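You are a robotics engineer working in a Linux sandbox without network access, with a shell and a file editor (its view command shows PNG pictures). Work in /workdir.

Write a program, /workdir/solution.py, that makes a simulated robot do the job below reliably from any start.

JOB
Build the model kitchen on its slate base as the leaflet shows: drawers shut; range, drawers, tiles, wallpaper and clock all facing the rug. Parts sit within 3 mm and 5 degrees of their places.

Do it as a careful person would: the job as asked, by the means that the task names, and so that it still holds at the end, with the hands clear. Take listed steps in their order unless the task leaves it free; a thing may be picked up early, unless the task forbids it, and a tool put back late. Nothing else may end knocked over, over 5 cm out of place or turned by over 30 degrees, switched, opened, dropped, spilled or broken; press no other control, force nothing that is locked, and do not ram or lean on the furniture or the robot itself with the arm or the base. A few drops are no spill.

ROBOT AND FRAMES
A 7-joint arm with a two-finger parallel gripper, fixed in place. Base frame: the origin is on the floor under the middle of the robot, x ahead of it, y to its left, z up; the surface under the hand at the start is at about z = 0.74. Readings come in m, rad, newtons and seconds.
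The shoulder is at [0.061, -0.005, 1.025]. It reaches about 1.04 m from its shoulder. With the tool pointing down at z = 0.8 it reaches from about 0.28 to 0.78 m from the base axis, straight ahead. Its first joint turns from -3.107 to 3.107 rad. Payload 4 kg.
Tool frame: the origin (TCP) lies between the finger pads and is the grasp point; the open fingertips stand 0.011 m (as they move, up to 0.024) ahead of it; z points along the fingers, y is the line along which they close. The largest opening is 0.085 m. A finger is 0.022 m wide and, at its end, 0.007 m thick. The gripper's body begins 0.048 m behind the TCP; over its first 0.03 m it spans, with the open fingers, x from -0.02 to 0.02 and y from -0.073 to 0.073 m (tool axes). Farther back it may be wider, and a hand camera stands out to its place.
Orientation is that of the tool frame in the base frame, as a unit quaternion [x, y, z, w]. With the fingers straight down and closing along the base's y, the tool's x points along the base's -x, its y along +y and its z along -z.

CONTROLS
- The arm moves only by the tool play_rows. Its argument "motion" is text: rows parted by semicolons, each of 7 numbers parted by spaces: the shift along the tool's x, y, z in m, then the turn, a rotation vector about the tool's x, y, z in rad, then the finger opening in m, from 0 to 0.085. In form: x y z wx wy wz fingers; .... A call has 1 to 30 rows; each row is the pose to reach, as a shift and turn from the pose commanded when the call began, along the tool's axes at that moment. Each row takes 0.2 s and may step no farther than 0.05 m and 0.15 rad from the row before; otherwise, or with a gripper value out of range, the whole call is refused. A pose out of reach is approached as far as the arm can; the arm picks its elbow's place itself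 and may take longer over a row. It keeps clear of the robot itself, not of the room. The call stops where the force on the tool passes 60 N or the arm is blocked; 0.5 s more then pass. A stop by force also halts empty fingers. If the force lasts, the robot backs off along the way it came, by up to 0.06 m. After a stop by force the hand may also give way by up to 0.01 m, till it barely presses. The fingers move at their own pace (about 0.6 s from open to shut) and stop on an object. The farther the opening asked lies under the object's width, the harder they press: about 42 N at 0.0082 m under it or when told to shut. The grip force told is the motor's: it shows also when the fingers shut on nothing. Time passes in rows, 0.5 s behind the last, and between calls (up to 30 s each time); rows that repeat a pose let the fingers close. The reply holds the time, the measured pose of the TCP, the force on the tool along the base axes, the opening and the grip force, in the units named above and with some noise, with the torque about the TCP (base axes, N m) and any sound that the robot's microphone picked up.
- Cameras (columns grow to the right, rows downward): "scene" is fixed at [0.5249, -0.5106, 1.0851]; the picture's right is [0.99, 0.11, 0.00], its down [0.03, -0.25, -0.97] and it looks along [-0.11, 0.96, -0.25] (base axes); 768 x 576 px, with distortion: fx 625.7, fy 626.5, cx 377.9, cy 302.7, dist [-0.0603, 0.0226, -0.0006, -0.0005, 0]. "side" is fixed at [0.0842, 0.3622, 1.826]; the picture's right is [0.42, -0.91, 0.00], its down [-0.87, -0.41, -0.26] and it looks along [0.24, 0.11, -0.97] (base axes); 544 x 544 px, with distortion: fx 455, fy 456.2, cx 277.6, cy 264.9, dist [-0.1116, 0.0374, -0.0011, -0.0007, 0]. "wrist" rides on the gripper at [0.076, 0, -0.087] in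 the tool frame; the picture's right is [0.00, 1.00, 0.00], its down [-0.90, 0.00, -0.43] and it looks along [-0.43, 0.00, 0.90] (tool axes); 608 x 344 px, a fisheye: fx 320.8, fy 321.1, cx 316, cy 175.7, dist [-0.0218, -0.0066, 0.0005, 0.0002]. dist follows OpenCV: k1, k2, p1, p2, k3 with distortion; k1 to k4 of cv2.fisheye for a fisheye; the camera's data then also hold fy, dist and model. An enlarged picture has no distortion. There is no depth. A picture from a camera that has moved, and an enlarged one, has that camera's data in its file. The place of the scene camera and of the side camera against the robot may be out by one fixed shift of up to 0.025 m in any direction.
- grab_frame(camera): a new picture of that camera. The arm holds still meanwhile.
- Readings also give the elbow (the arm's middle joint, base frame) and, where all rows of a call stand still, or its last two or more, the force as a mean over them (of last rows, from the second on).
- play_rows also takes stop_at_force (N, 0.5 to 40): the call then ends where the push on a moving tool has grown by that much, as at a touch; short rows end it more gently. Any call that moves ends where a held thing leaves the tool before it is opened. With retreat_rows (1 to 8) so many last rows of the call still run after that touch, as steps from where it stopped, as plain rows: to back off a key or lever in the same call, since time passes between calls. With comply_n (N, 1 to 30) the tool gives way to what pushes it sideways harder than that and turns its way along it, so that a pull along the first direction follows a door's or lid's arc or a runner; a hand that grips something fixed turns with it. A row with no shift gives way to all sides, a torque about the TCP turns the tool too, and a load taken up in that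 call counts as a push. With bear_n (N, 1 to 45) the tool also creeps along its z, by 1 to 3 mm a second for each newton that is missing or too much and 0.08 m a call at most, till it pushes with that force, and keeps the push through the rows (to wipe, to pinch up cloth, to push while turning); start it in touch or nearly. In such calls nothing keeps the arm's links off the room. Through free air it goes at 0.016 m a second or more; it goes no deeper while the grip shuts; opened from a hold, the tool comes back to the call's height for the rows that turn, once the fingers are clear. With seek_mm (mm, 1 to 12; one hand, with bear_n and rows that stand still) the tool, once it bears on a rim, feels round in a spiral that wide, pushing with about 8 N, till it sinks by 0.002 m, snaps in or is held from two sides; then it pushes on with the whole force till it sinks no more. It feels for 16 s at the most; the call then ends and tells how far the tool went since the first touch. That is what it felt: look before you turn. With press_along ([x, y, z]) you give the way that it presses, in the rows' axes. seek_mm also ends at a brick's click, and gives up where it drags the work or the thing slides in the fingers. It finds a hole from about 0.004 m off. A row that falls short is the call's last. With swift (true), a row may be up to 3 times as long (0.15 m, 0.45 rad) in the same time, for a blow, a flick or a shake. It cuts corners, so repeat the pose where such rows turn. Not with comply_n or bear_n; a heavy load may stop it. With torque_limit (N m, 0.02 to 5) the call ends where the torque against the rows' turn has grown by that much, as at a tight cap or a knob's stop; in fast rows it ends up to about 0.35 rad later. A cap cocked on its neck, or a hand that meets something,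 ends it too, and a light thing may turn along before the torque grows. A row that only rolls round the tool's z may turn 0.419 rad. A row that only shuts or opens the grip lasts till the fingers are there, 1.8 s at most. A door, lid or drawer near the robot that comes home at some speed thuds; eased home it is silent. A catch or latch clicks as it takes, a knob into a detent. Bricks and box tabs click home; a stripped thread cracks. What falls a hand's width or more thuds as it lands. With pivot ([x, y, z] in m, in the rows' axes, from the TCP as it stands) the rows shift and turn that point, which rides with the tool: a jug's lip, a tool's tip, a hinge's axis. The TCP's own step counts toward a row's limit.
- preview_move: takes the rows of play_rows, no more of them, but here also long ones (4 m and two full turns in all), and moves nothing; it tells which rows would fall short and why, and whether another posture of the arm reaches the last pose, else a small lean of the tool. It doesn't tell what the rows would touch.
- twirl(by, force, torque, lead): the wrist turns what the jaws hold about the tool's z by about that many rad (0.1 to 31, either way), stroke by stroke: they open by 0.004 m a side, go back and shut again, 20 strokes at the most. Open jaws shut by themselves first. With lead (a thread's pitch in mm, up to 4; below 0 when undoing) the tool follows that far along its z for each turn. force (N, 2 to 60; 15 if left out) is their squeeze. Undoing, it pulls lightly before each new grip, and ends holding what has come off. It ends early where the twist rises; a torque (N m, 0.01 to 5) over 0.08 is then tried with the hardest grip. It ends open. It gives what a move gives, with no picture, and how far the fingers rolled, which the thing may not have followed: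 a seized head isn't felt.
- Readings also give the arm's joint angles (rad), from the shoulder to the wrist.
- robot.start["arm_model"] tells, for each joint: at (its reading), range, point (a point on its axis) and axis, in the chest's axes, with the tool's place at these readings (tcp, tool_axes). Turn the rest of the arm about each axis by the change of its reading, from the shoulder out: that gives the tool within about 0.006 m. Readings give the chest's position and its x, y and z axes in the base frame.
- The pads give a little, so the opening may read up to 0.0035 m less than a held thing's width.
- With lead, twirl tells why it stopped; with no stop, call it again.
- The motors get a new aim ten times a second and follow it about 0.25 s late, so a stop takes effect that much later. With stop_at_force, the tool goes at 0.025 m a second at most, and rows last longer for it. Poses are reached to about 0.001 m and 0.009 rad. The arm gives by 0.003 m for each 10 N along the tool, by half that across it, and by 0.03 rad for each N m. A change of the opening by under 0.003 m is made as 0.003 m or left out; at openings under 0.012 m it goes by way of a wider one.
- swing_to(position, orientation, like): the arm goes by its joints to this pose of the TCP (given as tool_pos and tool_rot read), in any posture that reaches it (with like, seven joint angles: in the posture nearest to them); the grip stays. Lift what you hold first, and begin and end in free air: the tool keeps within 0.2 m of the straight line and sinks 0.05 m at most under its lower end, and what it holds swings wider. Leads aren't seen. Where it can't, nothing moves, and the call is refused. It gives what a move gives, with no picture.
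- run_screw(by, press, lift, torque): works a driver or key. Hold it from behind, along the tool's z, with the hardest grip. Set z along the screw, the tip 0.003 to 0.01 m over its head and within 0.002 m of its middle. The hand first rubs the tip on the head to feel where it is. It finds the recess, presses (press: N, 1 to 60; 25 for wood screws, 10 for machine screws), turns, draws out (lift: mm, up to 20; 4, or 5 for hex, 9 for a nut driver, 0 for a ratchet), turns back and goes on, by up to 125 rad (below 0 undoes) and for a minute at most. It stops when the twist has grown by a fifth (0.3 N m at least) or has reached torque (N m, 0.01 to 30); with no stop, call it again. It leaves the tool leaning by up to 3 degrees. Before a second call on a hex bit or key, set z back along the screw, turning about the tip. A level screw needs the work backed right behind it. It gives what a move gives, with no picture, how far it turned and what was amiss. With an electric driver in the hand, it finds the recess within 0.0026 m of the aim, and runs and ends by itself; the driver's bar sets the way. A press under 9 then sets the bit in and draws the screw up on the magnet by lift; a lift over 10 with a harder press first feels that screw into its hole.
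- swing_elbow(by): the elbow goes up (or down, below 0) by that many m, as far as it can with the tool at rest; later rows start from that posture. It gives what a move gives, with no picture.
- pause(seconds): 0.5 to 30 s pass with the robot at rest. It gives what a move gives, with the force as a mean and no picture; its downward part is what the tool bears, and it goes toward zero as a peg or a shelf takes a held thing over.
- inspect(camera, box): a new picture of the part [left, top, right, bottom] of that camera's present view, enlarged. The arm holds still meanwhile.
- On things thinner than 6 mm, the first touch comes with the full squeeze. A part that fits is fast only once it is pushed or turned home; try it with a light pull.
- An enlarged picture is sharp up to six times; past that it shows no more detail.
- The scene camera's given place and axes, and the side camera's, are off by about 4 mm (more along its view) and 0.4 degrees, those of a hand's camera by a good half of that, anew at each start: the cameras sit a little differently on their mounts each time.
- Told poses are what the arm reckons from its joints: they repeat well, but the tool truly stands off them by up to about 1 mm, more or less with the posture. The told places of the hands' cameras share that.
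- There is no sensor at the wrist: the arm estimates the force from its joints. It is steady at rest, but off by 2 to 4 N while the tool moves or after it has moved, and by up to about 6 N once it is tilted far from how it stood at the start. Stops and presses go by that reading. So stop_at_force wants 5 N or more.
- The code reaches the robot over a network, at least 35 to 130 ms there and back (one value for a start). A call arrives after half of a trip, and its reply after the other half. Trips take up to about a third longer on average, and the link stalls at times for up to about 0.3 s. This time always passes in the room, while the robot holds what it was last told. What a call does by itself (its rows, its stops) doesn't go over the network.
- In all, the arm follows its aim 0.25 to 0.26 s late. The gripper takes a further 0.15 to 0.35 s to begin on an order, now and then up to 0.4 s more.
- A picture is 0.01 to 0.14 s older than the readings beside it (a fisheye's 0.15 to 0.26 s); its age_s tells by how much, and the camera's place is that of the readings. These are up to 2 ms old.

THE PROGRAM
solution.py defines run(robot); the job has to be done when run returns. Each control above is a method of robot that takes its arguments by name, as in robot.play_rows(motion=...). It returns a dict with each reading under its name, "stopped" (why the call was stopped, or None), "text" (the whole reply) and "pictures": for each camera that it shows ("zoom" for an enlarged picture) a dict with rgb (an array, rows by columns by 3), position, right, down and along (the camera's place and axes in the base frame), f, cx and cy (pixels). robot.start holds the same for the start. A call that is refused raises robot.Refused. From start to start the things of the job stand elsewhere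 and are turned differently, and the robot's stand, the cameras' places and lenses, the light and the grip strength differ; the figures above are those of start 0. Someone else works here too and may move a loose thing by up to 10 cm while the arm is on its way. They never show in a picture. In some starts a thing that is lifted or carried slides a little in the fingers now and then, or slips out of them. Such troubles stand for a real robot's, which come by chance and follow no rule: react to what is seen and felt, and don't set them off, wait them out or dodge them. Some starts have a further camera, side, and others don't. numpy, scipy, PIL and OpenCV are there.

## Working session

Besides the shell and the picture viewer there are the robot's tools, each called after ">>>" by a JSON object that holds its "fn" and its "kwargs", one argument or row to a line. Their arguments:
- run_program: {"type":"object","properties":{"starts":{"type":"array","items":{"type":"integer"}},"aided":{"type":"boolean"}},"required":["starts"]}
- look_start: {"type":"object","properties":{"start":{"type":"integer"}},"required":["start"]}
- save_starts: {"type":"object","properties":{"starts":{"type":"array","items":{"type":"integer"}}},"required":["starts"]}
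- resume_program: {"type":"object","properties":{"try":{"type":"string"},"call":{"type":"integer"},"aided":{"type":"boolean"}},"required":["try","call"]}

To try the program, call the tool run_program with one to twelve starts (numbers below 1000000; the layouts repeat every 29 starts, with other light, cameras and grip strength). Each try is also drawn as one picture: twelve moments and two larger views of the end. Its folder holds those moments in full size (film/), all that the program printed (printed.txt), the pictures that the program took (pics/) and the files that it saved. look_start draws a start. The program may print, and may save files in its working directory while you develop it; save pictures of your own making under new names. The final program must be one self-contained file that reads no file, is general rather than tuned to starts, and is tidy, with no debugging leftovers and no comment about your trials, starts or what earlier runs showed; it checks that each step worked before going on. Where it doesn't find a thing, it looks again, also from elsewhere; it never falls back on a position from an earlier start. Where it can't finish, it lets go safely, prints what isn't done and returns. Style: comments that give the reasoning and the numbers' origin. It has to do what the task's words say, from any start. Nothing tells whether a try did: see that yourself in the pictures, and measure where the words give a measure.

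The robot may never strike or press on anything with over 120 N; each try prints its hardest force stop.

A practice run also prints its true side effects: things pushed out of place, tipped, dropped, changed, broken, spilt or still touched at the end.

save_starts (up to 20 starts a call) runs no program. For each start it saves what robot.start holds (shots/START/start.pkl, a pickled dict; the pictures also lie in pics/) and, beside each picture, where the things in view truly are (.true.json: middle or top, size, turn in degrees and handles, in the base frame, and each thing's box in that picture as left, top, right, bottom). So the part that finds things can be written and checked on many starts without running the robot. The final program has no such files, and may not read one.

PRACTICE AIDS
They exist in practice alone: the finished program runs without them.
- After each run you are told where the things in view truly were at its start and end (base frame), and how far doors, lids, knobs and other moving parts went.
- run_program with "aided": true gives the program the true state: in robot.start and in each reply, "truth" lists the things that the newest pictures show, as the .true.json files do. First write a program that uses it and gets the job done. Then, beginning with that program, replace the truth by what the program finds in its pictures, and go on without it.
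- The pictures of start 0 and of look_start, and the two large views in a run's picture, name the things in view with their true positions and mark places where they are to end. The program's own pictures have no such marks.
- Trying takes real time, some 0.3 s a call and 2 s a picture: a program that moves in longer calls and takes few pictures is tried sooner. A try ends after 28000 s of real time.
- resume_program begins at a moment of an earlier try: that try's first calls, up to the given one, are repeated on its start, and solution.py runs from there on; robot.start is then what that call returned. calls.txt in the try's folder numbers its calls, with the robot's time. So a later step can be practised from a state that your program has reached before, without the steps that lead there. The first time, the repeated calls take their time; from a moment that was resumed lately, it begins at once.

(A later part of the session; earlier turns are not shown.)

```bash
cd /workdir; cat src/d_parts.py; cat src/i_hand.py
```

```text
# ---------------------------------------------------------------- the kit, as measured in pictures
# Each part has its origin under its middle, x along its width and its front towards -y.

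def band(x0, x1, y0, y1, bright=True):
    """The long edges of a stripe painted on the plane z = 0."""
    corners = [(x0, y0, 0), (x1, y0, 0), (x1, y1, 0), (x0, y1, 0)][::1 if bright else -1]
    return [(a, b, EZ) for a, b in zip(corners, corners[1:] + corners[:1]) if np.abs(np.subtract(a, b)).max() > 3]


def ring(x, y, r, bright):
    a = np.linspace(0, 2 * np.pi, 33)[::1 if bright else -1]
    corners = np.c_[x + r * np.cos(a), y + r * np.sin(a), 0 * a]
    return [(p, q, EZ) for p, q in zip(corners, corners[1:])]


def hole(x, r):
    """The dark mouth of a hole in the underside."""
    return [(p, q, -EZ) for p, q, _ in ring(x, 0, r, True)]


def peg(x, y, z, height, radius):
    return lathe([(radius, z), (radius, z + height - 2.5), (0.72 * radius, z + height)], x, y, 12)


BASE_HEIGHT = 22 * MM
PEG_ROW, TILE_SLOT, WALL_SLOT = 13.2, 43.55, 63.5


def base_shape():
    """The base, with its origin on top: two slots, the joints of the slates and the rug's rings."""
    paint = band(-125.6, 125.6, WALL_SLOT - 3.8, WALL_SLOT + 3.8, False) + band(-95.7, 95.7, TILE_SLOT - 3.25, TILE_SLOT + 3.25, False)
    for y, x0, x1 in ((24.6, -130, 130), (-8.4, -130, 130), (-41.4, -130, -15), (-41.4, 48, 130)):
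        paint += band(x0, x1, y - 0.74, y + 0.74)
    for first, y0, y1 in ((-83.2, 27, 34), (-110, -6, 22), (-83.2, -39, -10), (-110, -72, -44)):
        for x in np.arange(first, 130, 50.93):
            if y0 > -10 or not -15 < x < 48:
                paint += band(x - 0.74, x + 0.74, y0, y1)
    for k in range(7):
        paint += ring(16, -44.7, 26.5 - 3 * k, k % 2 == 0)
    pegs = [peg(s * x, PEG_ROW, 0, 7, r) for x, r in ((40.4, 4.2), (81, 3.2), (113, 3.2)) for s in (1, -1)]
    return Shape([box(-134.8, 134.8, -74.4, 74.4, -BASE_HEIGHT / MM, 0)] + pegs, paint, 4)


def carcass_shape():
    sides = [box(-29, -25.5, -23.5, 23.5, 0, 68.6), box(25.5, 29, -23.5, 23.5, 0, 68.6), box(-25.5, 25.5, 20.5, 23.5, 0, 68.6)]
    boards = [box(-25.5, 25.5, -23.5, 20.5, *z) for z in ((0, 9.1), (26.1, 28.6), (45.6, 48.1), (65.1, 68.6))]
    return Shape(sides + boards + [peg(x, -2.3, 68.6, 4.4, 3) for x in (-16, 16)])


def drawer_shape():
    return Shape([box(-27.3, 27.3, -23.5, -19.5, 0, 17.2), box(-24.6, -21.6, -19.5, 23.5, 0, 15.7), box(21.6, 24.6, -19.5, 23.5, 0, 15.7),
                  box(-21.6, 21.6, 20.5, 23.5, 0, 15.7), box(-21.6, 21.6, -19.5, 20.5, 0, 2)])


def range_shape():
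    """A block under a plate with three pegs; five bright handles stand off its front."""
    front = pose((0, -25.7, 0), turn(EX * np.pi / 2))
    handles = [band(x - 4.6, x + 4.6, z - 1.2, z + 1.2) for x, z in ((-51.7, 50), (35.8, 50), (-51.7, 22.3), (-2.8, 22.3), (35.8, 22.3))]
    blocks = [box(-66.4, 66.4, -25.5, 25.5, 67.3, 71.3), box(-66.4, 66.4, -23.6, 25.5, 0, 67.3)]
    return Shape(blocks + [peg(x, 0.2, 71.3, 5.5, 3) for x in (-42, 6.2, 45.2)],
                 [(*apply(front, (a, b)), -EY) for a, b, _ in sum(handles, [])], 3)


def mantel_shape():
    return Shape([box(-101, 101, -9.9, 9.9, 14, 17.3), box(-99, 99, -7.5, 7.5, 0, 14), box(55.2, 65.2, -2.3, 2.3, 17.3, 22.2),
                  peg(-64.9, 0, 17.3, 5.4, 2.7), peg(-19.7, 0, 17.3, 5.4, 2.7)], step=3)


def clock_shape():
    """A drum on a foot; only the front has the dark dial."""
    a = np.arange(25) * np.pi / 12
    dial = np.c_[12 * np.cos(a), np.full(25, -6), 20.9 - 12 * np.sin(a)]
    drum = lathe([(14.1, -5.9), (14.1, 5.9)])[:, [0, 2, 1]] + [0, 0, 20.9]
    return Shape([drum, box(-10.9, 10.9, -6.85, 6.85, 0, 8.2)], [(p, q, -EY) for p, q in zip(dial, dial[1:])])


def leaflet_shape():
    """An A3 sheet with a printed frame, leaning back over its foot plate; the origin is under its lower edge."""
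    sheet = pose((0, 0, 5), turn(EX * 60 * DEG))
    frame = band(-201.5, -200.5, 7, 250, False) + band(200.5, 201.5, 7, 250, False) + band(-201, 201, 6.8, 7.8, False)
    return Shape([apply(sheet, box(-210, 210, 0, 300, -3, 0)), box(-203, 203, 10, 192, 0, 4)],
                 [(*apply(sheet, (a, b)), sheet[:3, 2]) for a, b, _ in frame], 8)


class Kind:
    """A sort of thing: its shape, its tones against the table's, and how often it looks the same in a turn."""

    def __init__(self, name, shape, colours=(0, 0, 0), turns=1):
        self.name, self.shape, self.colours, self.turns = name, shape, np.atleast_2d(colours), turns
        self.upright = flat(0, 0, -shape.lo[2])

    def marks(self):
        """The edges that tell its front from its back: those that a half turn does not bring onto others."""
        p = self.shape.p
        return self.shape.weighted(1 * ((cKDTree(p * [-1, -1, 1]).query(p)[0] > 2.6 * MM) | self.shape.bright.any(1)))

    def rests(self):
        """The ways in which it can lie on a level surface, from upright to upside down."""
        faces, middle, poses = ConvexHull(self.shape.corners).equations, self.shape.middle, [self.upright]
        for down in {ROUND: (EY,), 2: (EY, EX), 1: (EY, -EY, EX, -EX)}[self.turns] + (EZ,):
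            # It lies on the face of its hull that is under its middle.
            *normal, offset = min(faces[faces[:, :3] @ down > 0.1], key=lambda f: -(f[:3] @ middle + f[3]) / (f[:3] @ down))
            R = Rotation.align_vectors([-EZ, np.cross(down, EZ) + EX * down[2]], [normal, np.cross(down, EZ) + EX * down[2]], [1e3, 1])[0].as_matrix()
            poses.append(pose(-(R @ middle) * [1, 1, 0] - EZ * offset, R))
        return poses


ROUND = 0
BASE = Kind("base", base_shape(), (-0.3, 0, -0.05))
CARCASS = Kind("carcass", carcass_shape(), (-0.14, 0.28, 0.31))
DRAWER = Kind("drawer", drawer_shape(), (-0.22, 0.15, 0.11))
WORKTOP = Kind("worktop", Shape([box(-28.9, 28.9, -25.4, 25.4, 0, 7.6)], hole(-16, 3.5) + hole(16, 3.5)), (-0.67, -0.03, -0.09), 2)
RANGE = Kind("range", range_shape(), [(-0.66, -0.08, -0.1), (-0.9, -0.6, -0.15)])
SCONES = Kind("scone board", Shape([lathe([(17, 0), (17, 9.5)])], hole(0, 3.7), vague=[lathe([(13.5, 9.5), (12.5, 18)], sides=12)]), (-0.3, 0.29, 0.26), ROUND)
LID = Kind("hotplate lid", Shape([lathe([(15, 0), (15, 4)]), lathe([(15.5, 4), (15.5, 9.1), (12, 10), (7, 10.7), (1, 11)])], hole(0, 3.7)),
           (0, 0.02, 0.04), ROUND)
TILES = Kind("tile panel", Shape([box(-95, 95, -3, 3, 0, 130)], step=4))
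MANTEL = Kind("mantel", mantel_shape(), (-0.12, 0.22, 0.3))
PLANT = Kind("plant", Shape([lathe([(7.9, 0), (9.5, 15.8)])], hole(0, 3.3), vague=[lathe([(5, 15.8), (9, 26), (4, 35)], sides=12)]),
             [(-0.7, -0.1, 0.06), (-0.4, 0.65, 0.13), (-0.8, -0.45, 0.16)], ROUND)
VASE = Kind("vase", Shape([lathe([(6.9, 0), (9.4, 5), (9.1, 12.3), (3.55, 18.3)]), lathe([(3.55, 18.3), (3.55, 21)])], hole(0, 3.3)),
            (-0.35, -0.6, -0.23), ROUND)
CLOCK = Kind("clock", clock_shape(), (-0.14, 0.23, 0.38))
WALL = Kind("wallpaper wall", Shape([box(-124.5, 124.5, -3.5, 3.5, 0, 196)], step=4))
RACK = Kind("rack", Shape([box(-90, 90, *y, 0, 23.5) for y in ((-19, -4), (4, 38), (46, 61))], step=4))
# The two panels stand in the rack's slots, whose floors are 5 mm up; the wall leans back a little.
IN_RACK = {TILES: flat(0, 0, 5 * MM), WALL: pose((0, 42 * MM, 5 * MM), turn(EX * -1.5 * DEG))}
FULL_RACK = Kind("full rack", Shape([solid / MM for solid in RACK.shape.solids]
                                    + [apply(T, kind.shape.corners) / MM for kind, T in IN_RACK.items()], step=6), (-0.2, 0, 0))
LEAFLET = Kind("leaflet", leaflet_shape(), (0.1, -0.02, -0.05))
STAND = Kind("scene camera", Shape([box(-80, 80, -80, 80, -350, 80)], step=20))  # with room to spare
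# The spares of another job lie beside the kit; the nuts look much like the lids.
NUT = Kind("nut", Shape([lathe([(12.4, 0), (12.4, 8), (10.7, 14), (6.2, 18.5), (1, 20)])]), (0.05, 0.02, 0.03), ROUND)
HINGE = Kind("hinge", Shape([box(-12, 12, -62, 62, 0, 10), box(-17, 17, 56, 80, 0, 30)], step=4), (-0.65, -0.29, -0.08))

# Large things first: what is found is ruled out as a place for the smaller ones.
STOCK = {RANGE: 1, CARCASS: 2, MANTEL: 1, DRAWER: 6, WORKTOP: 2, HINGE: 2, SCONES: 1, VASE: 1, PLANT: 1, CLOCK: 1, LID: 2, NUT: 4}

# Where the pads may pinch: the closing axis and the block between them (mm). The first is the best;
# the last ones are for parts that are hard to reach or have fallen over.
PINCHES = {
    CARCASS: [(EX, box(-29, 29, -8, 8, 46, 66)), (EY, box(-8, 8, -23.5, 23.5, 45, 68)), (EX, box(-29, 29, -8, 8, 60, 68)),
              (EY, box(-8, 8, -23.5, 23.5, 61, 68)), (EX, box(-29, 29, -8, 8, 8, 28)), (EY, box(-8, 8, -23.5, 23.5, 2, 28))],
    DRAWER: [(EX, box(-27.3, 27.3, -23.5, -19.5, 2, 16)), (EY, box(-8, 8, -23.5, 23.5, 2, 15)), (EX, box(-24.6, 24.6, -4, 12, 2, 15))],
    WORKTOP: [(EX, box(-28.9, 28.9, -8, 8, 2, 7.6)), (EY, box(-8, 8, -25.4, 25.4, 2, 7.6))],
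    RANGE: [(EY, box(x - 8, x + 8, -25.4, 25.4, *z)) for z in ((48, 70), (62, 70), (8, 30)) for x in (0, -35, 35)]
           + [(EZ, box(x - 8, x + 8, -15, 15, 0, 71.3)) for x in (-18, 26)],
    SCONES: [(EX, box(-17, 17, -3, 3, 2, 9.5))],
    LID: [(EX, box(-15.5, 15.5, -3, 3, 3, 9))],
    MANTEL: [(EY, box(x - 8, x + 8, -9.9, 9.9, 5, 17.3)) for x in (0, -40, 40, -80, 80)] + [(EZ, box(2, 18, -7, 7, 0, 17.3))],
    PLANT: [(EX, box(-9.5, 9.5, -3, 3, 10, 15.8))],  # a cone creeps up the pads, so it starts near their tips
    VASE: [(EX, box(-9.4, 9.4, -3, 3, 4, 12))],
    CLOCK: [(EY, box(-8, 8, -6.85, 6.85, 2, 8.2)), (EX, box(-14.1, 14.1, -5, 5, 17, 25))],
}


# ---------------------------------------------------------------- taking and setting down

SQUEEZE = 9 * MM  # under a part's width; gives the hardest grip
TOUCH = 8.0  # N; the estimate of the force wanders by 4 N while the arm moves
SEEN = 0.5  # share of its edges that must show of a thing; chance gives up to 0.45
LIFT = EZ * 0.01
GRAZE = 1.5 * MM  # the hand's shape is drawn about that much too large
NUDGING_PRESS = 2 * MM  # by which the arm is sprung: about 3.5 N
CLOSE_FIT = (2.5, 2, 1.5, 1, 0.8, 0.8)


class Lost(Trouble):
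    """A thing is not where it was thought to be."""

    def __init__(self, thing, how, fallen=False):
        super().__init__(f"the {thing.kind.name} {how}")
        self.thing, self.fallen = thing, fallen


def traced(shape, T, view, others):
    """A copy of the shape with just those edges that this picture shows, exactly where it shows them.

    Fitted to a later picture, it tells how the thing has moved free of the model's own errors.
    """
    i, _, normal, offset, weight, _ = view.match(shape, T, 0.8 * MM, others)
    trace = copy.copy(shape)
    trace.p, trace.sharp, trace.planes = shape.p.copy(), np.zeros(len(shape.p), bool), []
    trace.p[i] += (normal * offset[:, None]) @ T[:3, :3]
    trace.sharp[i] = weight > 0.3
    return trace


def pad_slack(hold, shift, twist):
    """Slack (see refine) of a held thing, which can only slide and turn between the pads."""
    axis = np.abs(hold[1, :3])
    return np.r_[shift * np.sqrt(np.maximum(1 - axis ** 2, 0)) + 0.2 * MM * axis, twist * axis + 0.002]


class Handler(Scout):
    """Takes things, carries them and sets them down, checking each step with the wrist camera."""

    def __init__(self, robot):
        super().__init__(robot)
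        self.trace = None  # the held thing's edges as they were last seen
        self.reserved = []  # shapes, with their poses, that nothing may be put aside into
        self.way_back = []  # the poses by which the hand came in among the things

    def picture(self, X, half):
        view = self.arm.picture(X, half)
        if self.held:
            view.blockers.append((self.held.shape, view.tool @ self.hold))
        return view

    def view_of(self, thing, margin=0.012):
        return self.picture(thing.centre, min(thing.shape.radius + margin, 0.12))

    def on_base(self, thing):
        return cv2.intersectConvexConvex(*(footprint(apply(T, shape.corners)) for shape, T in (thing.body, self.base.body)))[0] > 0

    def fit(self, thing, views, T=None, reaches=CLOSE_FIT):
        """Measures a thing whose height is known. A panel stands in a slot, where it can lean."""
        if not views:
            raise Trouble(f"no view of the {thing.kind.name}")
        T = thing.T if T is None else T
        slack, others = level_slack(T, 3 * MM, 0.06 * (thing.kind.turns != ROUND or abs(T[2, 2]) < 0.9)), self.world.bodies(thing)
        # A fit that is poor may have caught on the wrong side of a thin wall, so it is begun from beside that too.
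        rivals = [moved(T, T[:3, axis] * [1, 1, 0] * side * 2.5 * MM) for axis in np.argsort(np.abs(T[2, :3]))[:2] for side in (1, -1)]
        if thing.kind in IN_RACK:
            most = 2 if self.on_base(thing) else 4  # degrees, by the play of the slots
            slack, rivals = (2 * MM, 0.5 * MM, 0, 0.01, 0, 0.005), [T @ spin(EX * (lean * DEG - T[2, 1])) for lean in range(-most, most + 1)]
        fit = refine(thing.shape, T, views, reaches, slack, others, blur=BLUR)
        if fit.share < 0.75 or thing.kind in IN_RACK:
            rival = max((refine(thing.shape, U, views, reaches, slack, others, blur=BLUR) for U in rivals), key=lambda fit: fit.share)
            log(f"  rival {fit.share:.2f} {rival.share:.2f}", (rival.T - fit.T)[:3, 3] / MM) if rival.share > fit.share + 0.06 and thing.kind not in IN_RACK else None  # DEV
            fit = rival if rival.share > fit.share + 0.06 * (thing.kind not in IN_RACK) else fit
        log(f"  fit#{len(SAVED) - 1} {thing.kind.name} {fit.share:.2f} {fit.length / MM:.0f}", (fit.T[:3, 3] - T[:3, 3]) / MM, f"{yaw_of(fit.T @ inv(T)) / DEG:.1f}", f"lean {fit.T[2, 1] / DEG:.2f}" if thing.kind in IN_RACK else "")  # DEV
        SAVED[-1].setdefault("fits", []).append((thing.kind.name, fit.T))  # DEV
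        return fit

    def marked(self, thing, T, views):
        """The share of the thing's front and back marks that show as they should at that pose."""
        share = refine(thing.kind.marks, T, views, (0.8,), level_slack(T, 0.2 * MM, 0), self.world.bodies(thing)).share
        log(f"  marks {share:.2f}") if thing.kind.turns == 1 else None  # DEV
        return share

    def study(self, thing):
        """Measures a loose thing and its neighbours from two sides, which also tells its front from its back."""
        shape, front = thing.shape, -thing.T[:3, 1] if thing.kind.turns == 1 else np.cross(EZ, unit(thing.centre - SHOULDER))
        self.arm.tag = "study"  # DEV
        views = self.looks((around(thing.centre, shape.radius / 2), 0.17 + shape.radius, EZ + side * front, shape.radius + 0.04, [thing])
                           for side in (0.6, -0.6))
        poses = [thing.T] + [about(thing.centre, EZ * np.pi) @ thing.T] * (thing.kind.turns == 1)
        fits = [self.fit(thing, views, T, (4, 3) + CLOSE_FIT) for T in poses]
        fit = max(fits, key=lambda fit: self.marked(thing, fit.T, views) + fit.share)
        if fit.share < SEEN:
            raise Lost(thing, "has been moved")
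        thing.T = fit.T
        for other in self.world.things:
            if other is not thing and other.kind in STOCK and other.place is None and np.linalg.norm(other.centre - thing.centre) < 0.11:
                fit = self.fit(other, views)
                if fit.share > 0.65 and fit.length > 5 * other.shape.radius:
                    other.T = fit.T

    def enter(self, T, **options):
        """A straight move in among the things, noted so that it can be undone."""
        self.way_back.append(self.arm.aim)
        self.move([T], **options)

    def back_out(self):
        while self.way_back:
            self.move([self.way_back.pop()], stride=0.02)

    def reach_for(self, thing, plan):
        """Brings the open fingers round the thing, looking at it again from each step on the way."""
        G, thing.T, views = plan.grasp.G, plan.source, []
        self.arm.tag = "take"  # DEV
        self.arm.grip = plan.opening
        self.go(moved(thing.T @ G, STRAIGHT_UP[-1]))
        above = apply(thing.T, thing.shape.corners)[:, 2].max() + 8 * MM - lowest([(hand(plan.opening), thing.T @ G)])
        for height in (min(above, 0.055), 0, None):
            views.append(self.view_of(thing))
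            last = self.fit(thing, views[-1:])
            if last.share < SEEN or apart(last.T, thing.T)[0] > 3 * MM:
                raise Lost(thing, "has been moved")
            thing.T = self.fit(thing, views).T
            if height is not None:
                self.enter(moved(thing.T @ G, EZ * height), **({} if height else {"stop_at_force": TOUCH}))

    def take(self, thing, plan):
        grasp = plan.grasp
        self.reach_for(thing, plan)
        self.arm.set_grip(grasp.width - SQUEEZE)
        log("  gripped", round(self.arm.opening / MM, 1), grasp.width / MM, self.arm.reply["grasp_force"], self.arm.force)  # DEV
        if not -3.5 * MM < self.arm.opening - grasp.width < 3.5 * MM + 0.04 * abs(grasp.skew):
            raise Lost(thing, "is not in the fingers", True)
        hold = inv(aligned(grasp).G)
        if not grasp.skew:  # it still stands on the table, which fixes its height and tilt; the pads have centred it
            view = self.view_of(thing)
            closing = view.tool[:3, 1] * [1, 1, 0]
            fit = self.fit(thing, [view], moved(thing.T, closing * ((view.tool - thing.T @ grasp.G)[:3, 3] @ closing)))
            if fit.share < SEEN:
                raise Lost(thing, "has tipped in the fingers", True)
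            hold = inv(view.tool) @ fit.T
        self.world.things.remove(thing)
        self.held, self.hold, self.width, self.way_back, self.trace = thing, hold, grasp.width, [], None
        # A drawer whose back is still in a carcass would lift that too.
        hooks = [other for other in self.world.all(CARCASS)
                 if thing.kind is DRAWER and gap(thing.shape, moved(thing.T, 2 * LIFT), *other.body, 0) < -MM]
        for carcass in hooks[:1]:
            inside = apply(inv(carcass.T) @ thing.T, thing.shape.corners)[:, 1].max() - carcass.shape.lo[1]
            log("  unhook", inside / MM)  # DEV
            self.move([moved(self.arm.aim, -carcass.T[:3, 1] * (inside + 0.012))], stride=0.005)
        on_pegs = lowest([thing.body]) > TABLE + 5 * MM
        self.move([moved(self.arm.aim, LIFT * (1 + abs(grasp.skew) + on_pegs))])
        if grasp.skew or hooks:
            view = self.held_view()
            self.hold = self.seek_hold(thing.shape, view, hold, (-8, -4, 0, 4), 0.04).T
        self.trace = traced(thing.shape, view.tool @ self.hold, view, self.world.bodies())

    def held_view(self):
        shape = self.held.shape
        view = self.arm.picture(apply(self.arm.tool @ self.hold, shape.middle), min(shape.radius + 0.012, 0.12))
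        if not self.holding():
            raise Trouble(f"the {self.held.kind.name} has slipped out of the fingers")
        return view

    def seek_hold(self, shape, view, hold, slides, rocking=0.0):
        """The best fit in the tool frame, after sliding by about one of `slides` (mm) and turning either way."""
        twists = spaced(15 * DEG, min(5 * DEG, 4 * MM / shape.radius))
        tries = [moved(spin(EY * twist) @ hold, EZ * slide * MM) for slide in slides for twist in twists[np.argsort(np.abs(twists))]]
        slack, others = pad_slack(hold, 2 * MM, 0.04) + rocking * np.r_[0.02 * np.abs(hold[1, :3]), np.abs(hold[0, :3])], self.world.bodies()
        fit = max((refine(shape, view.tool @ T, [view], (2, 1.5, 1, 0.6, 0.4, 0.4), slack, others) for T in tries), key=lambda fit: fit.share)
        SAVED[-1].setdefault("fits", []).append((self.held.kind.name, fit.T))  # DEV
        return fit._replace(T=inv(view.tool) @ fit.T)

    def check_hold(self):
        """Notices whether the held thing has slid in the fingers, and by how much."""
        view = self.held_view()
        still = refine(self.trace, view.tool @ self.hold, [view], (0.4,), pad_slack(self.hold, 0.1 * MM, 0.001), self.world.bodies())
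        log(f"  held#{len(SAVED) - 1} {still.share:.2f}")  # DEV
        if still.share < 0.6:
            slid = self.seek_hold(self.trace, view, self.hold, np.arange(-5, 13, 2.5))
            if slid.share > max(still.share + 0.15, 0.6):
                D = slid.T @ inv(self.hold)  # DEV
                log(f"SLID {slid.share:.2f}", D[:3, 3] / MM, turn_of(D) / DEG)  # DEV
                self.hold = slid.T
            elif still.share < 0.45:
                self.trace, self.hold = None, moved(self.hold, EZ * 0.01)  # it may hang lower than it did
                raise Trouble(f"the {self.held.kind.name} does not show in the fingers")

    def steer(self, T, **options):
        """Moves the held thing to that pose, counting from where it is measured to be."""
        now = self.arm.tool @ self.hold
        small = apart(now, T)[1] < 0.008  # the arm would leave out such a turn
        aim = moved(self.arm.aim, T[:3, 3] - now[:3, 3]) if small else T @ inv(self.hold)
        self.mind_hand(aim)
        self.enter(aim, **options)

    def mind_hand(self, T):
        """A part that has slid in the fingers can call for a pose of the hand that was not planned for."""
        body = [(hand(self.arm.opening), T)]
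        if min(lowest(body) - TABLE, self.world.clearance(body, 0)) < -GRAZE:
            raise Trouble(f"the {self.held.kind.name} sits too badly in the fingers")

    def square_up(self, T):
        """Steers to that pose with the last half degree put right too, by turning farther off and back."""
        for _ in range(2):
            w = turn_of(inv(T) @ self.arm.tool @ self.hold) * [1, 0, 1]
            if np.linalg.norm(w) > 0.004:
                self.steer(T @ spin(unit(w) * 0.025))
            self.steer(T)

    def error(self, T):
        """How far the held thing is from that pose."""
        return (self.arm.tool @ self.hold)[:3, 3] - T[:3, 3]

    def feel_in(self, T, depth, offsets):
        """Lowers the held thing to T, `depth` under the rim of its socket; if it stands on that, it hops to the next offset.

        The arm is soft, so it presses with 15 N at most.
        """
        up = self.arm.aim
        down = moved(up, -self.error(T) - EZ * 0.5 * MM)
        self.mind_hand(moved(down, EZ * depth / 3))
        self.way_back.append(up)
        for k, offset in enumerate(offsets):
            hop = [moved(up, offsets[k - 1]), moved(up, offset)] if k else []
            self.move(hop + [moved(down, offset)], stride=0.004, pressing=True)
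            self.arm.pause()
            log("  feel", offset / MM, self.error(T) @ T[:3, :3] / MM, self.arm.force)  # DEV
            if self.error(T)[2] < depth / 2:
                return
        raise Trouble(f"the {self.held.kind.name} does not go into its place")

    def release(self, opening):
        thing, self.held = self.held, None
        thing.T = self.arm.tool @ self.hold
        self.world.things.append(thing)
        self.arm.set_grip(opening)

    def rise(self, thing):
        """Lifts the open hand off the thing; returns views of it from on the way."""
        views, self.way_back = [], []
        for height in (0.035, 0.05):
            self.move([moved(self.arm.aim, EZ * height)])
            views.append(self.view_of(thing))
        return views

    def withdraw(self, thing, T):
        """Takes the hand away, and measures how the thing has come to rest."""
        fit = self.fit(thing, self.rise(thing), T, (4, 3) + CLOSE_FIT)
        if fit.share < SEEN:
            raise Lost(thing, "did not stay where it was put", True)
        thing.T = fit.T

    def set_down(self, T, opening):
        thing = self.held
        self.arm.tag = "stage"  # DEV
        self.go(moved(T @ inv(self.hold), EZ * 0.025))
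        for height in (0.012, 0.005):
            self.check_hold()
            self.steer(moved(T, EZ * height))
        self.steer(T, pressing=True, stride=0.005)
        self.arm.pause()
        log("  lowered", self.error(T) / MM, self.arm.force)  # DEV
        self.release(opening)
        self.withdraw(thing, T)

    def let_down(self, T):
        """Lowers the hand from that pose until it, or what it holds, touches the table, and lets go."""
        thing, opening = self.held, min(self.arm.opening + 0.012, WIDE_OPEN)
        log("let down", thing.kind.name)  # DEV
        self.go(T)
        down = lowest([(hand(opening), T), (hand(self.arm.opening), T)]) - TABLE - TIP_CLEARANCE
        self.arm.follow([moved(T, EZ * -down)], 0.002, stop_at_force=TOUCH)
        self.release(opening)
        self.way_back = []
        self.move([moved(self.arm.aim, EZ * 0.06)])
        raise Lost(thing, "has been let down as it hung", True)

    def free_spots(self, thing, rest):
        """Places on the table with room for the thing, the roomiest and handiest first; its front faces the robot."""
        found = []
        for x, y in itertools.product(np.arange(-0.4, 0.4, 0.02), np.arange(-0.16, 0.2, 0.02)):
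            X = apply(self.base.T, (x, y, -BASE_HEIGHT))
            T = flat(*X, polar(pose(X))[0] - np.pi / 2) @ rest
            if self.world.inland(apply(T, thing.shape.corners)).min() > 0:
                room = self.world.clearance([(thing.shape, T)], 0.04, [thing])
                if room > 8 * MM and all(gap(thing.shape, T, *body, 0.02) >= 0.02 for body in self.reserved):
                    room += 0.4 * gap(thing.shape, T, *self.base.body, 0.08)  # the hand works round the base
                    found.append((abs(polar(T)[1] - 0.52) + 0.2 * np.linalg.norm(X - thing.centre) - 10 * room, T))
        spots = []
        for _, T in sorted(found, key=lambda entry: entry[0]):
            if len(spots) < 5 and all(apart(T, other)[0] > 0.05 for other in spots):
                spots.append(T)
        return spots

    def nudge(self, thing):
        """Drags a thing that leaves the fingers no room into the open, by pressing their shut tips on its top."""
        def room(shift, rise, limit):
            return self.world.clearance([(thing.shape, moved(thing.T, shift + EZ * rise))], limit, [thing])

        shifts = [turn(EZ * a) @ EX * 0.035 for a in self.world.random.uniform(0, 1) + np.arange(12) * np.pi / 6]
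        blocked = min(room(0, 3 * MM, 3 * MM), 0) - 1.5 * MM
        shifts = [shift for shift in shifts if all(room(s * shift, 3 * MM, 3 * MM) > blocked for s in (0.2, 0.4, 0.7, 1))]
        shifts.sort(key=lambda shift: -room(shift / 2, 0.015, 0.015) - room(shift, 0.015, 0.015) - min(self.world.inland(thing.centre + shift), 0.05))
        top = np.r_[thing.centre[:2], apply(thing.T, thing.shape.corners)[:, 2].max() + 6 * MM]
        for shift, k in itertools.product(shifts[:4], np.argsort(np.hypot(GAZES[:, 3], GAZES[:, 4]))[:700]):
            R = turn(EZ * polar(thing.T)[0]) @ GAZE_AXES[k]
            T = pose(top - R[:, 2] * fingertip(0), R)
            if joints(T) is None or self.world.clearance([(hand(0), T)], 3 * MM, [thing]) < 2 * MM:
                continue
            while (space := gap(hand(0), T, *thing.body, 0.01)) > 0.2 * MM and lowest([(hand(0), T)]) > TABLE:
                T = moved(T, EZ * -space)
            T = moved(T, EZ * -NUDGING_PRESS)
            way = [moved(T, d) for d in (EZ * 0.05, EZ * 0.015, 0, shift / 2, shift, shift + EZ * 0.05)]
            hands = [(hand(0), U) for U in way]
            if all(joints(U) is not None for U in way) and lowest(hands) > TABLE + MM and self.world.clearance(hands, 2 * MM, [thing]) > 1.2 * MM:
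                log("nudge", thing.kind.name, shift / MM, R[:, 2])  # DEV
                self.arm.grip = 0.0
                self.go(way[0])
                self.move(way[1:2])
                self.move(way[2:5], stride=0.004, pressing=True)
                self.move(way[5:])
                thing.T = moved(thing.T, shift)
                raise Lost(thing, "has been nudged", True)
        raise Trouble(f"no way to take the {thing.kind.name}")

    def put_aside(self):
        """Sets the held thing down on the table: the right way up if that can be done, else as it hangs in the fingers."""
        thing, grasp = self.held, Grasp(0, inv(self.hold), None, self.arm.opening, (), 0)
        thing.T, yaws = self.arm.tool @ self.hold, np.array([0, 1, -1, 2, -2, 3, -3, 4]) * np.pi / 4
        rest = max(thing.kind.rests, key=lambda rest: rest[2, :3] @ thing.T[2, :3] + 0.5 * rest[2, 2])
        spots = self.free_spots(thing, rest)
        for spot in spots if self.trace else ():
            poses = [about(spot[:3, 3], EZ * yaw) @ spot for yaw in yaws]
            poses = [T for T in poses if self.world.clearance([(thing.shape, T)], 0.01) > 5 * MM]
            _, T, opening = easiest(self.world, thing, poses, grasp, grasp.width + np.array([0.012, 0.006]), STRAIGHT_UP)
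            if T is not None:
                return self.set_down(T, opening)
        for yaw, spot in itertools.product(yaws, spots):
            T = about(spot[:3, 3], EZ * yaw) @ moved(self.arm.tool, spot[:3, 3] - thing.centre)
            T = moved(T, EZ * (TABLE - lowest(self.load_at(T))))
            bodies = [body for rise in (0, 0.03, 0.06) for body in self.load_at(moved(T, EZ * rise))]
            if strain(T) + strain(moved(T, EZ * 0.06)) < np.inf and self.world.clearance(bodies, 0.012) > 0.01:
                return self.let_down(moved(T, EZ * 0.02))
        raise Trouble(f"no room to set the {thing.kind.name} down")
```

```bash
cd /workdir; cat src/e_world.py src/b_arm.py
```

```text
# ---------------------------------------------------------------- what stands where, and ways through it

class Trouble(Exception):
    """A step did not go as planned."""


class Thing:
    def __init__(self, kind, T):
        self.kind, self.shape, self.T = kind, kind.shape, T
        self.place = None  # its number in PLACES once it is built in

    @property
    def centre(self):
        return apply(self.T, self.shape.middle)

    @property
    def body(self):
        return self.shape, self.T


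SIGHT = CAMERA[:3, :3] @ unit(np.array([0, -0.16, 1]))  # the middle of what the fingers leave free
GAZES = np.array([(0, 0, 0, side, -lean, roll) for lean in np.arange(-0.45, 1.1, 0.1) for side in np.arange(-3, 4) * 0.2
                  for roll in np.arange(-6, 7) * 0.47])
GAZE_AXES = np.array([from_polar(gaze)[:3, :3] for gaze in GAZES])
CRUISE_MARGIN, LOW_MARGIN = 12 * MM, 7 * MM
SWEEP = np.array([0.5, 1, 1, 0.2, 0.2, 0.13])  # how far a unit of each polar number moves the hand's corners


def lowest(bodies):
    return min(apply(T, shape.corners)[:, 2].min() for shape, T in bodies)


def unwound(T):
    """Polar numbers whose roll counts on as the wrist's last joint does."""
    c, q = polar(T), joints(T)
    return c if q is None else np.r_[c[:5], q[6] + wrap(c[5] - q[6])]


class World:
    def __init__(self):
        self.things = []
        self.fences = {}  # planes (inward normal, a point) beyond which the room is unknown
        self.table = None  # lines (outward normal, offset) within which there is table for sure
        self.random = np.random.default_rng(0)

    def add(self, kind, T):
        self.things.append(Thing(kind, T))
        return self.things[-1]

    def all(self, kind):
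        return [thing for thing in self.things if thing.kind is kind]

    def supposing(self, things, D=None):
        """A copy of the world in which these things have been moved by D, or are gone."""
        world = copy.copy(self)
        world.things = [thing for thing in self.things if thing not in things]
        world.things += [Thing(thing.kind, D @ thing.T) for thing in things if D is not None]
        return world

    def bodies(self, *but):
        return [thing.body for thing in self.things if thing not in but]

    def clearance(self, bodies, limit, but=()):
        """The least gap between these bodies and the other things, or `limit` if all are wider."""
        others = self.bodies(*but)
        centres = np.array([apply(T, shape.middle) for shape, T in others]).reshape(-1, 3)
        radii = np.array([shape.radius for shape, _ in others])
        for shape, T in bodies:
            corners = apply(T, shape.corners)
            limit = min(limit, *(((corners - point) @ normal).min() for normal, point in self.fences.values()), np.inf)
            away = np.linalg.norm(centres - centres.clip(corners.min(0), corners.max(0)), axis=1) - radii
            for k in np.flatnonzero(away < max(limit, 0)):
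                limit = gap(shape, T, *others[k], limit)
        return limit

    def route(self, start, goal, load, floor, but=()):
        """Legs of tool poses that take the load (shapes with their poses in the tool frame) to the goal.

        Legs are straight in polar numbers, so they curve round the robot. Trees of legs grow from
        both ends, first upwards, until a free leg joins them.
        """
        def at(T):
            return [(shape, T @ G) for shape, G in load]

        ends = np.array([unwound(start), unwound(goal)])
        tight = np.array([self.clearance(at(T), CRUISE_MARGIN, but) for T in (start, goal)]) - MM
        low = np.array([lowest(at(T)) for T in (start, goal)]) - 2 * MM

        def leg(a, b):
            count = int(np.linalg.norm((b - a) * SWEEP) / 0.012) + 1
            return a + (b - a) * (np.arange(1, count + 1) / count)[:, None]

        def free(a, b):
            for c in self.random.permutation(leg(a, b)):
                # Where an end is tight or low, the way may be so too, but only close to that end.
                T, gone = from_polar(c), np.linalg.norm((c - ends) * SWEEP, axis=1)
                margin = min(CRUISE_MARGIN, *(tight + 0.1 * gone))
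                if joints(T) is None and gone[0] > 0.03 or lowest(at(T)) < min(floor, *(low + 0.3 * gone)):
                    return False
                if self.clearance(at(T), margin, but) < margin:
                    return False
            return True

        trees = [[ends[0]]], [[ends[1]]]
        way = list(ends) if free(*ends) else None
        for k in range(1500 * (way is None)):
            mine, theirs = trees[k % 2], trees[1 - k % 2]
            some = [mine[j] for j in self.random.integers(len(mine), size=5)]
            if k < 12:
                path, step = mine[0], np.array([0, 0, 0.04 * (1 + k // 2), 0, 0, 0])
            elif k % 6 < 4:  # short steps climb out of a narrow place
                path, step = max(some, key=lambda path: min(path[-1][2], 1.05)), [0, 0, 0.02, 0, 0, 0] + self.random.normal(0, 0.012, 6) / SWEEP
            else:
                path, easy = some[0], np.r_[some[0][-1][0], 0.5, 1.05, 0, 0, some[0][-1][5]]
                step = self.random.random(6) * (easy - path[-1]) + self.random.normal(0, 0.08 * self.random.random(), 6) / SWEEP
            path = path + [path[-1] + step]
            if free(*path[-2:]):
                mine.append(path)
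                near = sorted(theirs, key=lambda other: np.linalg.norm((other[-1] - path[-1]) * SWEEP))[:6]
                other = next((other for other in near if free(path[-1], other[-1])), None)
                if other is not None:
                    way = (path + other[::-1])[::1 - 2 * (k % 2)]
                    break
        if way is None:
            raise Trouble("no free way")
        legs = []
        while len(way) > 1:
            k = next(k for k in range(len(way) - 1, 0, -1) if k == 1 or free(way[0], way[k]))
            legs.append([from_polar(c) for c in leg(way[0], way[k])[::-2][::-1]])
            way = way[k:]
        return legs

    def inland(self, X):
        """How far the points are from where the table may end."""
        return -(X[..., :2] @ self.table[:, :2].T + self.table[:, 2]).max(-1)

    def harm(self, X, radius):
        """A measure of the harm done if a thing of that radius falls at these points: on other things, or off the table."""
        harm = 1 + 30 * np.clip(1 - (self.inland(X) - radius) / 0.08, 0, 2) ** 2
        for shape, T in self.bodies():
            corners = apply(T, shape.corners)
            sides = ConvexHull(corners[:, :2]).equations
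            away = (X[..., :2] @ sides[:, :2].T + sides[:, 2]).max(-1) - radius
            height = min(corners[:, 2].max() - TABLE, 0.15)
            harm += (3 + 60 * height) * np.clip(1 - away / (0.01 + 0.4 * height), 0, 1)
        return harm

    def low_route(self, start, goal, load, floor, wanted):
        """Tool poses that keep the last shape of the load low, and over bare table where that can be done.

        Many ways round two corners are graded from above; the best is then raised wherever it is not free.
        """
        def at(T):
            return [(shape, T @ G) for shape, G in load]

        shape, hold = load[-1]
        a, b = (apply(T @ hold, shape.middle) for T in (start, goal))
        ends, (first, last) = np.array([unwound(start), unwound(goal)]), np.linspace(a, b, 4)[1:3]
        bends = self.random.normal(size=(400, 2, 3)) * [1, 1, 0] * np.linspace(0, 0.12, 400)[:, None, None] + [first, last]
        corners = np.concatenate([np.tile(a, (400, 1, 1)), bends, np.tile(b, (400, 1, 1))], 1)
        lengths = np.linalg.norm(np.diff(corners[..., :2], axis=1), axis=2) + 1e-6
        harm = self.harm(np.linspace(corners[:, :-1], corners[:, 1:], 15), min(shape.radius, 0.04)).mean(0)
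        tight = np.array([self.clearance(at(T), wanted) for T in (start, goal)]) - MM
        yaw = np.sum((ends[1] - ends[0])[[0, 5]])
        for k, level in itertools.product(np.argsort(np.sum(harm * lengths, 1))[:12], (True, False)):
            gone = np.r_[0, np.cumsum(lengths[k])]
            shares = np.linspace(0, 1, int(np.hypot(gone[-1], np.linalg.norm((ends[1] - ends[0])[3:] * SWEEP[3:])) / 0.012) + 3)
            way = []
            for s in shares:
                X = np.array([np.interp(s * gone[-1], gone, corners[k, :, j]) for j in range(3)])
                # Turning about the upright keeps the load level; where the arm cannot do that, its own lean counts.
                T = spin(EZ * s * yaw) @ between(start, spin(EZ * -yaw) @ goal, s) if level else from_polar(ends[0] + s * (ends[1] - ends[0]))
                T = moved(T, X - apply(T @ hold, shape.middle))
                T = moved(T, EZ * (floor - lowest(at(T))))
                margin = min(wanted, *(tight + 0.1 * gone[-1] * np.array([s, 1 - s])))
                while T[2, 3] < 1.3 and self.clearance(at(T), margin) < margin:
                    T = moved(T, EZ * 5 * MM)
                way.append(T)
            # Each step is made at the height of its higher end, and rising begins ahead of time.
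            z = np.array([T[2, 3] for T in way])
            z[[0, -1]] = start[2, 3], goal[2, 3]
            z = (z - 0.025 * np.maximum(np.abs(np.subtract.outer(*[np.arange(len(z))] * 2)) - 1, 0)).max(1)
            way = [moved(T, EZ * (height - T[2, 3])) for T, height in zip(way, z)]
            if all(joints(T) is not None for T in way[1:]):
                return way + [goal]
        return None

    def viewpoint(self, points, far, towards, start, floor, but=()):
        """A free tool pose that shows the points from about `far` away, in about the direction `towards`."""
        X = points.mean(0)
        axes = turn(EZ * polar(pose(X))[0]) @ GAZE_AXES
        cost = np.arccos(np.clip(axes @ SIGHT @ -unit(towards), -1, 1))
        cost += 0.08 * np.abs(GAZES[:, 5] - polar(start)[5]) + 0.15 * np.hypot(GAZES[:, 3], GAZES[:, 4])
        stretches = 1.12 ** np.arange(8)
        cost = cost[:, None] + np.log(stretches)
        best, least = None, np.inf
        for k, j in zip(*np.unravel_index(np.argsort(cost, axis=None), cost.shape)):
            if cost[k, j] > min(least, 2.5):
                break
            eye = X - axes[k] @ SIGHT * far * stretches[j]
            T = pose(eye - axes[k] @ CAMERA[:3, 3], axes[k])
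            bodies = [(hand(WIDE_OPEN), T)]
            # With the elbow bent by more than 2.2 rad the arm comes near the robot's body.
            if T[2, 3] < floor or (q := joints(T)) is None or q[3] > 2.2 or lowest(bodies) < floor:
                continue
            if self.clearance(bodies, 2 * CRUISE_MARGIN) > 1.5 * CRUISE_MARGIN:
                hidden = np.zeros(len(points), bool)
                for shape, U in self.bodies(*but):
                    hidden |= shape.hides(apply(inv(U), points), apply(inv(U), eye))
                total = cost[k, j] + 2 * hidden.mean() + 2 * max(q[0] - MAST, 0)
                if total < least:
                    best, least = T, total
        if best is None:
            raise Trouble("no place to look from")
        return best


# ---------------------------------------------------------------- the arm and its hand

TABLE = 0.740
# Link lengths as robot.start["arm_model"] gives them: upper arm, forearm, wrist to TCP.
SHOULDER = np.array([0.06, 0.0, 1.0247])
UPPER_ARM, FOREARM, HAND = 0.4208, 0.3143, 0.3095
REACH = 0.722  # of the wrist; leaves the elbow bent by 20 degrees, clear of the stretched posture
MAST = 1.55  # rad; beyond this turn of the first joint the elbow has to dodge the mast on the robot's stand
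WIDE_OPEN = 0.085
DOWN = np.diag([1.0, -1.0, -1.0])  # fingers straight down, camera towards +x
CAMERA = pose((0.076, 0, -0.087), turn(EY * -0.4444) @ turn(EZ * np.pi / 2))  # in the tool frame


def joints(T):
    """Joint angles for a tool pose with the elbow at its highest; None where the arm cannot go."""
    w = T[:3, 3] - HAND * T[:3, 2] - SHOULDER
    d = np.linalg.norm(w)
    if d > REACH or np.hypot(w[0], w[1]) < 0.23 or d < 0.27:
        return None
    q1 = np.arctan2(w[1], w[0])
    q4 = np.arccos((d * d - UPPER_ARM ** 2 - FOREARM ** 2) / (2 * UPPER_ARM * FOREARM))
    q2 = np.arccos(w[2] / d) - np.arctan2(FOREARM * np.sin(q4), UPPER_ARM + FOREARM * np.cos(q4))
    W = (turn(EZ * q1) @ turn(EY * (q2 + q4))).T @ T[:3, :3]
    q5, q6, q7 = -np.arctan2(W[1, 2], W[0, 2]), np.arccos(np.clip(W[2, 2], -1, 1)), -np.arctan2(-W[2, 1], W[2, 0])
    # Joint 6 ends at 2.04 and joint 7 at 3.05. The shoulder would flip over near q2 = 0, and the wrist
    # where the hand does not bend down from the forearm.
    if q2 < 0.05 or q6 * np.cos(q5) < 0.3 or q6 > 1.97 or abs(q7) > 2.95:
        return None
    return np.array([q1, q2, 0.0, q4, q5, q6, q7])


def fingertip(opening):
    """How far the fingertips stand ahead of the TCP: they swing on links 57 mm long."""
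    return 0.0243 - 0.965 * (0.0569 - np.sqrt(0.05715 ** 2 - (opening / 2 - 0.005) ** 2))


def prism(x, outline):
    """A (y, z) outline drawn out from -x to x."""
    return np.array([(s * x, y, z) for s in (1, -1) for y, z in outline], float)


@functools.lru_cache(None)
def hand_shape(millimetres):
    """Fingers, linkage, body, camera and last arm link at that opening, as measured in pictures."""
    y, tip = millimetres / 2, fingertip(millimetres * MM) / MM
    crank_y, crank_z = np.interp(millimetres, (0, 30, 85), (62, 67, 70)), -np.interp(millimetres, (0, 30, 85), (63, 70, 90))
    finger = [prism(11, [(y, tip), (y + 7, tip), (y + 7, tip - 37.5), (y, tip - 37.5)]),
              prism(7.5, [(y + 7, tip - 6), (y + 13.5, tip - 7), (y + 17, tip - 38), (y + 7, tip - 38)]),
              prism(14, [(y + 5, tip - 38), (y + 14, tip - 33), (y + 31, tip - 41), (crank_y, crank_z),
                         (crank_y, crank_z - 14), (35, -105), (10, -60)]),
              prism(19.5, [(y + 3, tip - 49), (y + 16, tip - 46), (28, -75), (6, -62)])]
    body = [box(-20, 20, -36, 36, -100, -48), lathe([(39, -150), (39, -92)], sides=10),
            lathe([(47, -370), (47, -150)], sides=10), box(-55, -30, -18, 18, -120, -80),
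            box(32, 77, -43, 43, -162, -137)]
    camera = box(35, 98, -18, 18, -120, -80)
    seen = finger + [f * [1, -1, 1] for f in finger] + body[:1]
    return Shape(seen + body[1:] + [camera], step=5), Shape(seen, step=50)


def hand(opening):
    return hand_shape(round(opening / MM))[0]


class Arm:
    """The robot's calls in terms of tool poses in the base frame."""

    def __init__(self, robot):
        self.robot, self.lens = robot, robot.start["pictures"]["wrist"]
        self.mount = np.eye(4)  # where the wrist camera truly sits, against its told place
        self.offset = np.zeros(3)  # of the camera's told place against the tool's; up to 1 mm
        self.tag = ""  # DEV
        self.note(robot.start)
        self.aim, self.grip, self.stop = self.tool, WIDE_OPEN, None

    def note(self, reply):
        self.reply, self.opening = reply, reply["opening"]
        self.tool = pose(reply["tool_pos"] + self.offset, Rotation.from_quat(reply["tool_rot"]).as_matrix())
        self.force = np.array(reply.get("mean force", reply["wrist_force"]))
        for key in set(reply) - KNOWN:  # DEV
            log("  REPLY", key, reply[key])  # DEV

    def pause(self, seconds=0.5):
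        self.note(self.robot.pause(seconds=seconds))

    def follow(self, poses, stride=0.035, pressing=False, **options):
        """Goes through the poses in straight lines; tells whether it got to the end.

        Rows count from the commanded pose, so that is tracked here; only after a stop, or where
        the arm could not reach, is it taken anew from the readings. An arm that meets something
        gives like a spring and keeps its aim; a pressing one is meant to.
        """
        rows, last = [], self.aim
        for T in poses:
            far, angle = apart(last, T)
            count = int(max(1, np.ceil(far / stride), np.ceil(angle / 0.12)))
            rows += [between(last, T, (k + 1) / count) for k in range(count)]
            last = T
        # 16 rows keep a call's turn under 2 rad, where rotation vectors still step evenly.
        for first in range(0, len(rows), 16):
            steps = [inv(self.aim) @ T for T in rows[first:first + 16]]
            motion = ";".join(" ".join(f"{v:.6f}" for v in (*D[:3, 3], *turn_of(D), self.grip)) for D in steps)
            self.note(self.robot.play_rows(motion=motion, **options))
            end = self.aim @ steps[-1]
            self.aim, self.stop = pose(end[:3, 3], turn(turn_of(end))), self.reply["stopped"]
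            if self.stop or not (pressing or self.arrived()):
                log("  short", self.stop, np.round(apart(self.tool, self.aim), 4), self.force)  # DEV
                reached = not self.stop and "short by" not in self.reply["text"]
                self.pause()
                if self.stop or not self.arrived():
                    sprung = reached and np.linalg.norm(self.force) > 3.5
                    self.aim, self.stop = self.aim if sprung else self.tool, self.stop or "short of its aim"
                    return False
        return True

    def arrived(self):
        far, angle = apart(self.tool, self.aim)
        return far < 4 * MM and angle < 0.03

        self.grip = float(np.clip(opening, 0, WIDE_OPEN))
        self.note(self.robot.play_rows(motion=f"0 0 0 0 0 0 {self.grip:.4f}"))

    def pixel(self, X):
        """Where points show in the fisheye picture."""
        Y = apply(inv(self.tool @ CAMERA), X)
        r = np.maximum(np.hypot(Y[..., 0], Y[..., 1]), 1e-9)
        angle = np.arctan2(r, Y[..., 2])
        return (self.lens["f"] * angle / r)[..., None] * Y[..., :2] + [self.lens["cx"], self.lens["cy"]]

    def picture(self, X=None, half=1.0):
        """An enlarged picture of what lies within `half` (m) of the point X, or of the middle."""
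        self.pause()  # the picture is 0.2 s old, and the arm takes a while over its last millimetre
        size = np.array(self.lens["rgb"].shape[1::-1])
        middle, span = size / 2, size[1] / 2
        if X is not None:
            far = np.linalg.norm(X - apply(self.tool, CAMERA[:3, 3]))
            span = np.clip(self.lens["f"] * np.arctan(half / far), size[1] / 10, span)
            middle = np.clip(self.pixel(X), span, size - span)
        reply = self.robot.inspect(camera="wrist", box=[int(round(v)) for v in (*(middle - span), *(middle + span))])
        view = View(reply["pictures"]["zoom"], self.mount, self.opening)
        SAVED.append(dict(tag=self.tag, pic=view.picture, opening=self.opening))  # DEV
        # Poses are counted as the camera's places are, so that what is seen can be aimed at.
        shift = view.tool[:3, 3] - self.tool[:3, 3]
        self.offset, self.aim, self.tool = self.offset + shift, moved(self.aim, shift), view.tool
        return view


def polar(T):
    """A tool pose as bearing, radius, height, lean (two numbers) and roll, seen from the shoulder."""
    x, y, _ = T[:3, 3] - SHOULDER
    bearing = np.arctan2(y, x)
    R = turn(EZ * -bearing) @ T[:3, :3]
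    lean = unit(np.cross(-EZ, R[:, 2])) * np.arccos(np.clip(-R[2, 2], -1, 1))
    return np.array([bearing, np.hypot(x, y), T[2, 3], lean[0], lean[1], yaw_of(turn(-lean) @ R)])


def from_polar(c):
    R = turn(EZ * c[0]) @ turn([c[3], c[4], 0]) @ turn(EZ * c[5]) @ DOWN
    return pose((SHOULDER[0] + c[1] * np.cos(c[0]), SHOULDER[1] + c[1] * np.sin(c[0]), c[2]), R)
```

```bash
cd /workdir; ls runs/047_start4 | head -30; cat dev/l.sh; grep -n "=== 19" runs/047_start4/printed.txt runs/047_start4/*.txt | head
```

```text
calls.txt
cp_0.pkl
cp_1.pkl
cp_10.pkl
cp_11.pkl
cp_12.pkl
cp_13.pkl
cp_14.pkl
cp_15.pkl
cp_16.pkl
cp_17.pkl
cp_18.pkl
cp_19.pkl
cp_2.pkl
cp_3.pkl
cp_4.pkl
cp_5.pkl
cp_6.pkl
cp_7.pkl
cp_8.pkl
cp_9.pkl
cp_stock.pkl
film
film.png
log.pkl
log.txt
my_drag30.png
my_drag54.png
my_mant.png
my_mantstuck.png
#!/bin/bash
sed 's/np.float64//g; s/array//g' /workdir/runs/$1/log.txt | grep -v "REPLY out of reach\|  elbow\|  sides\|  rivals" | cut -c1-${2:-170}
runs/047_start4/log.txt:886:[2321] === 19 wallpaper wall
```

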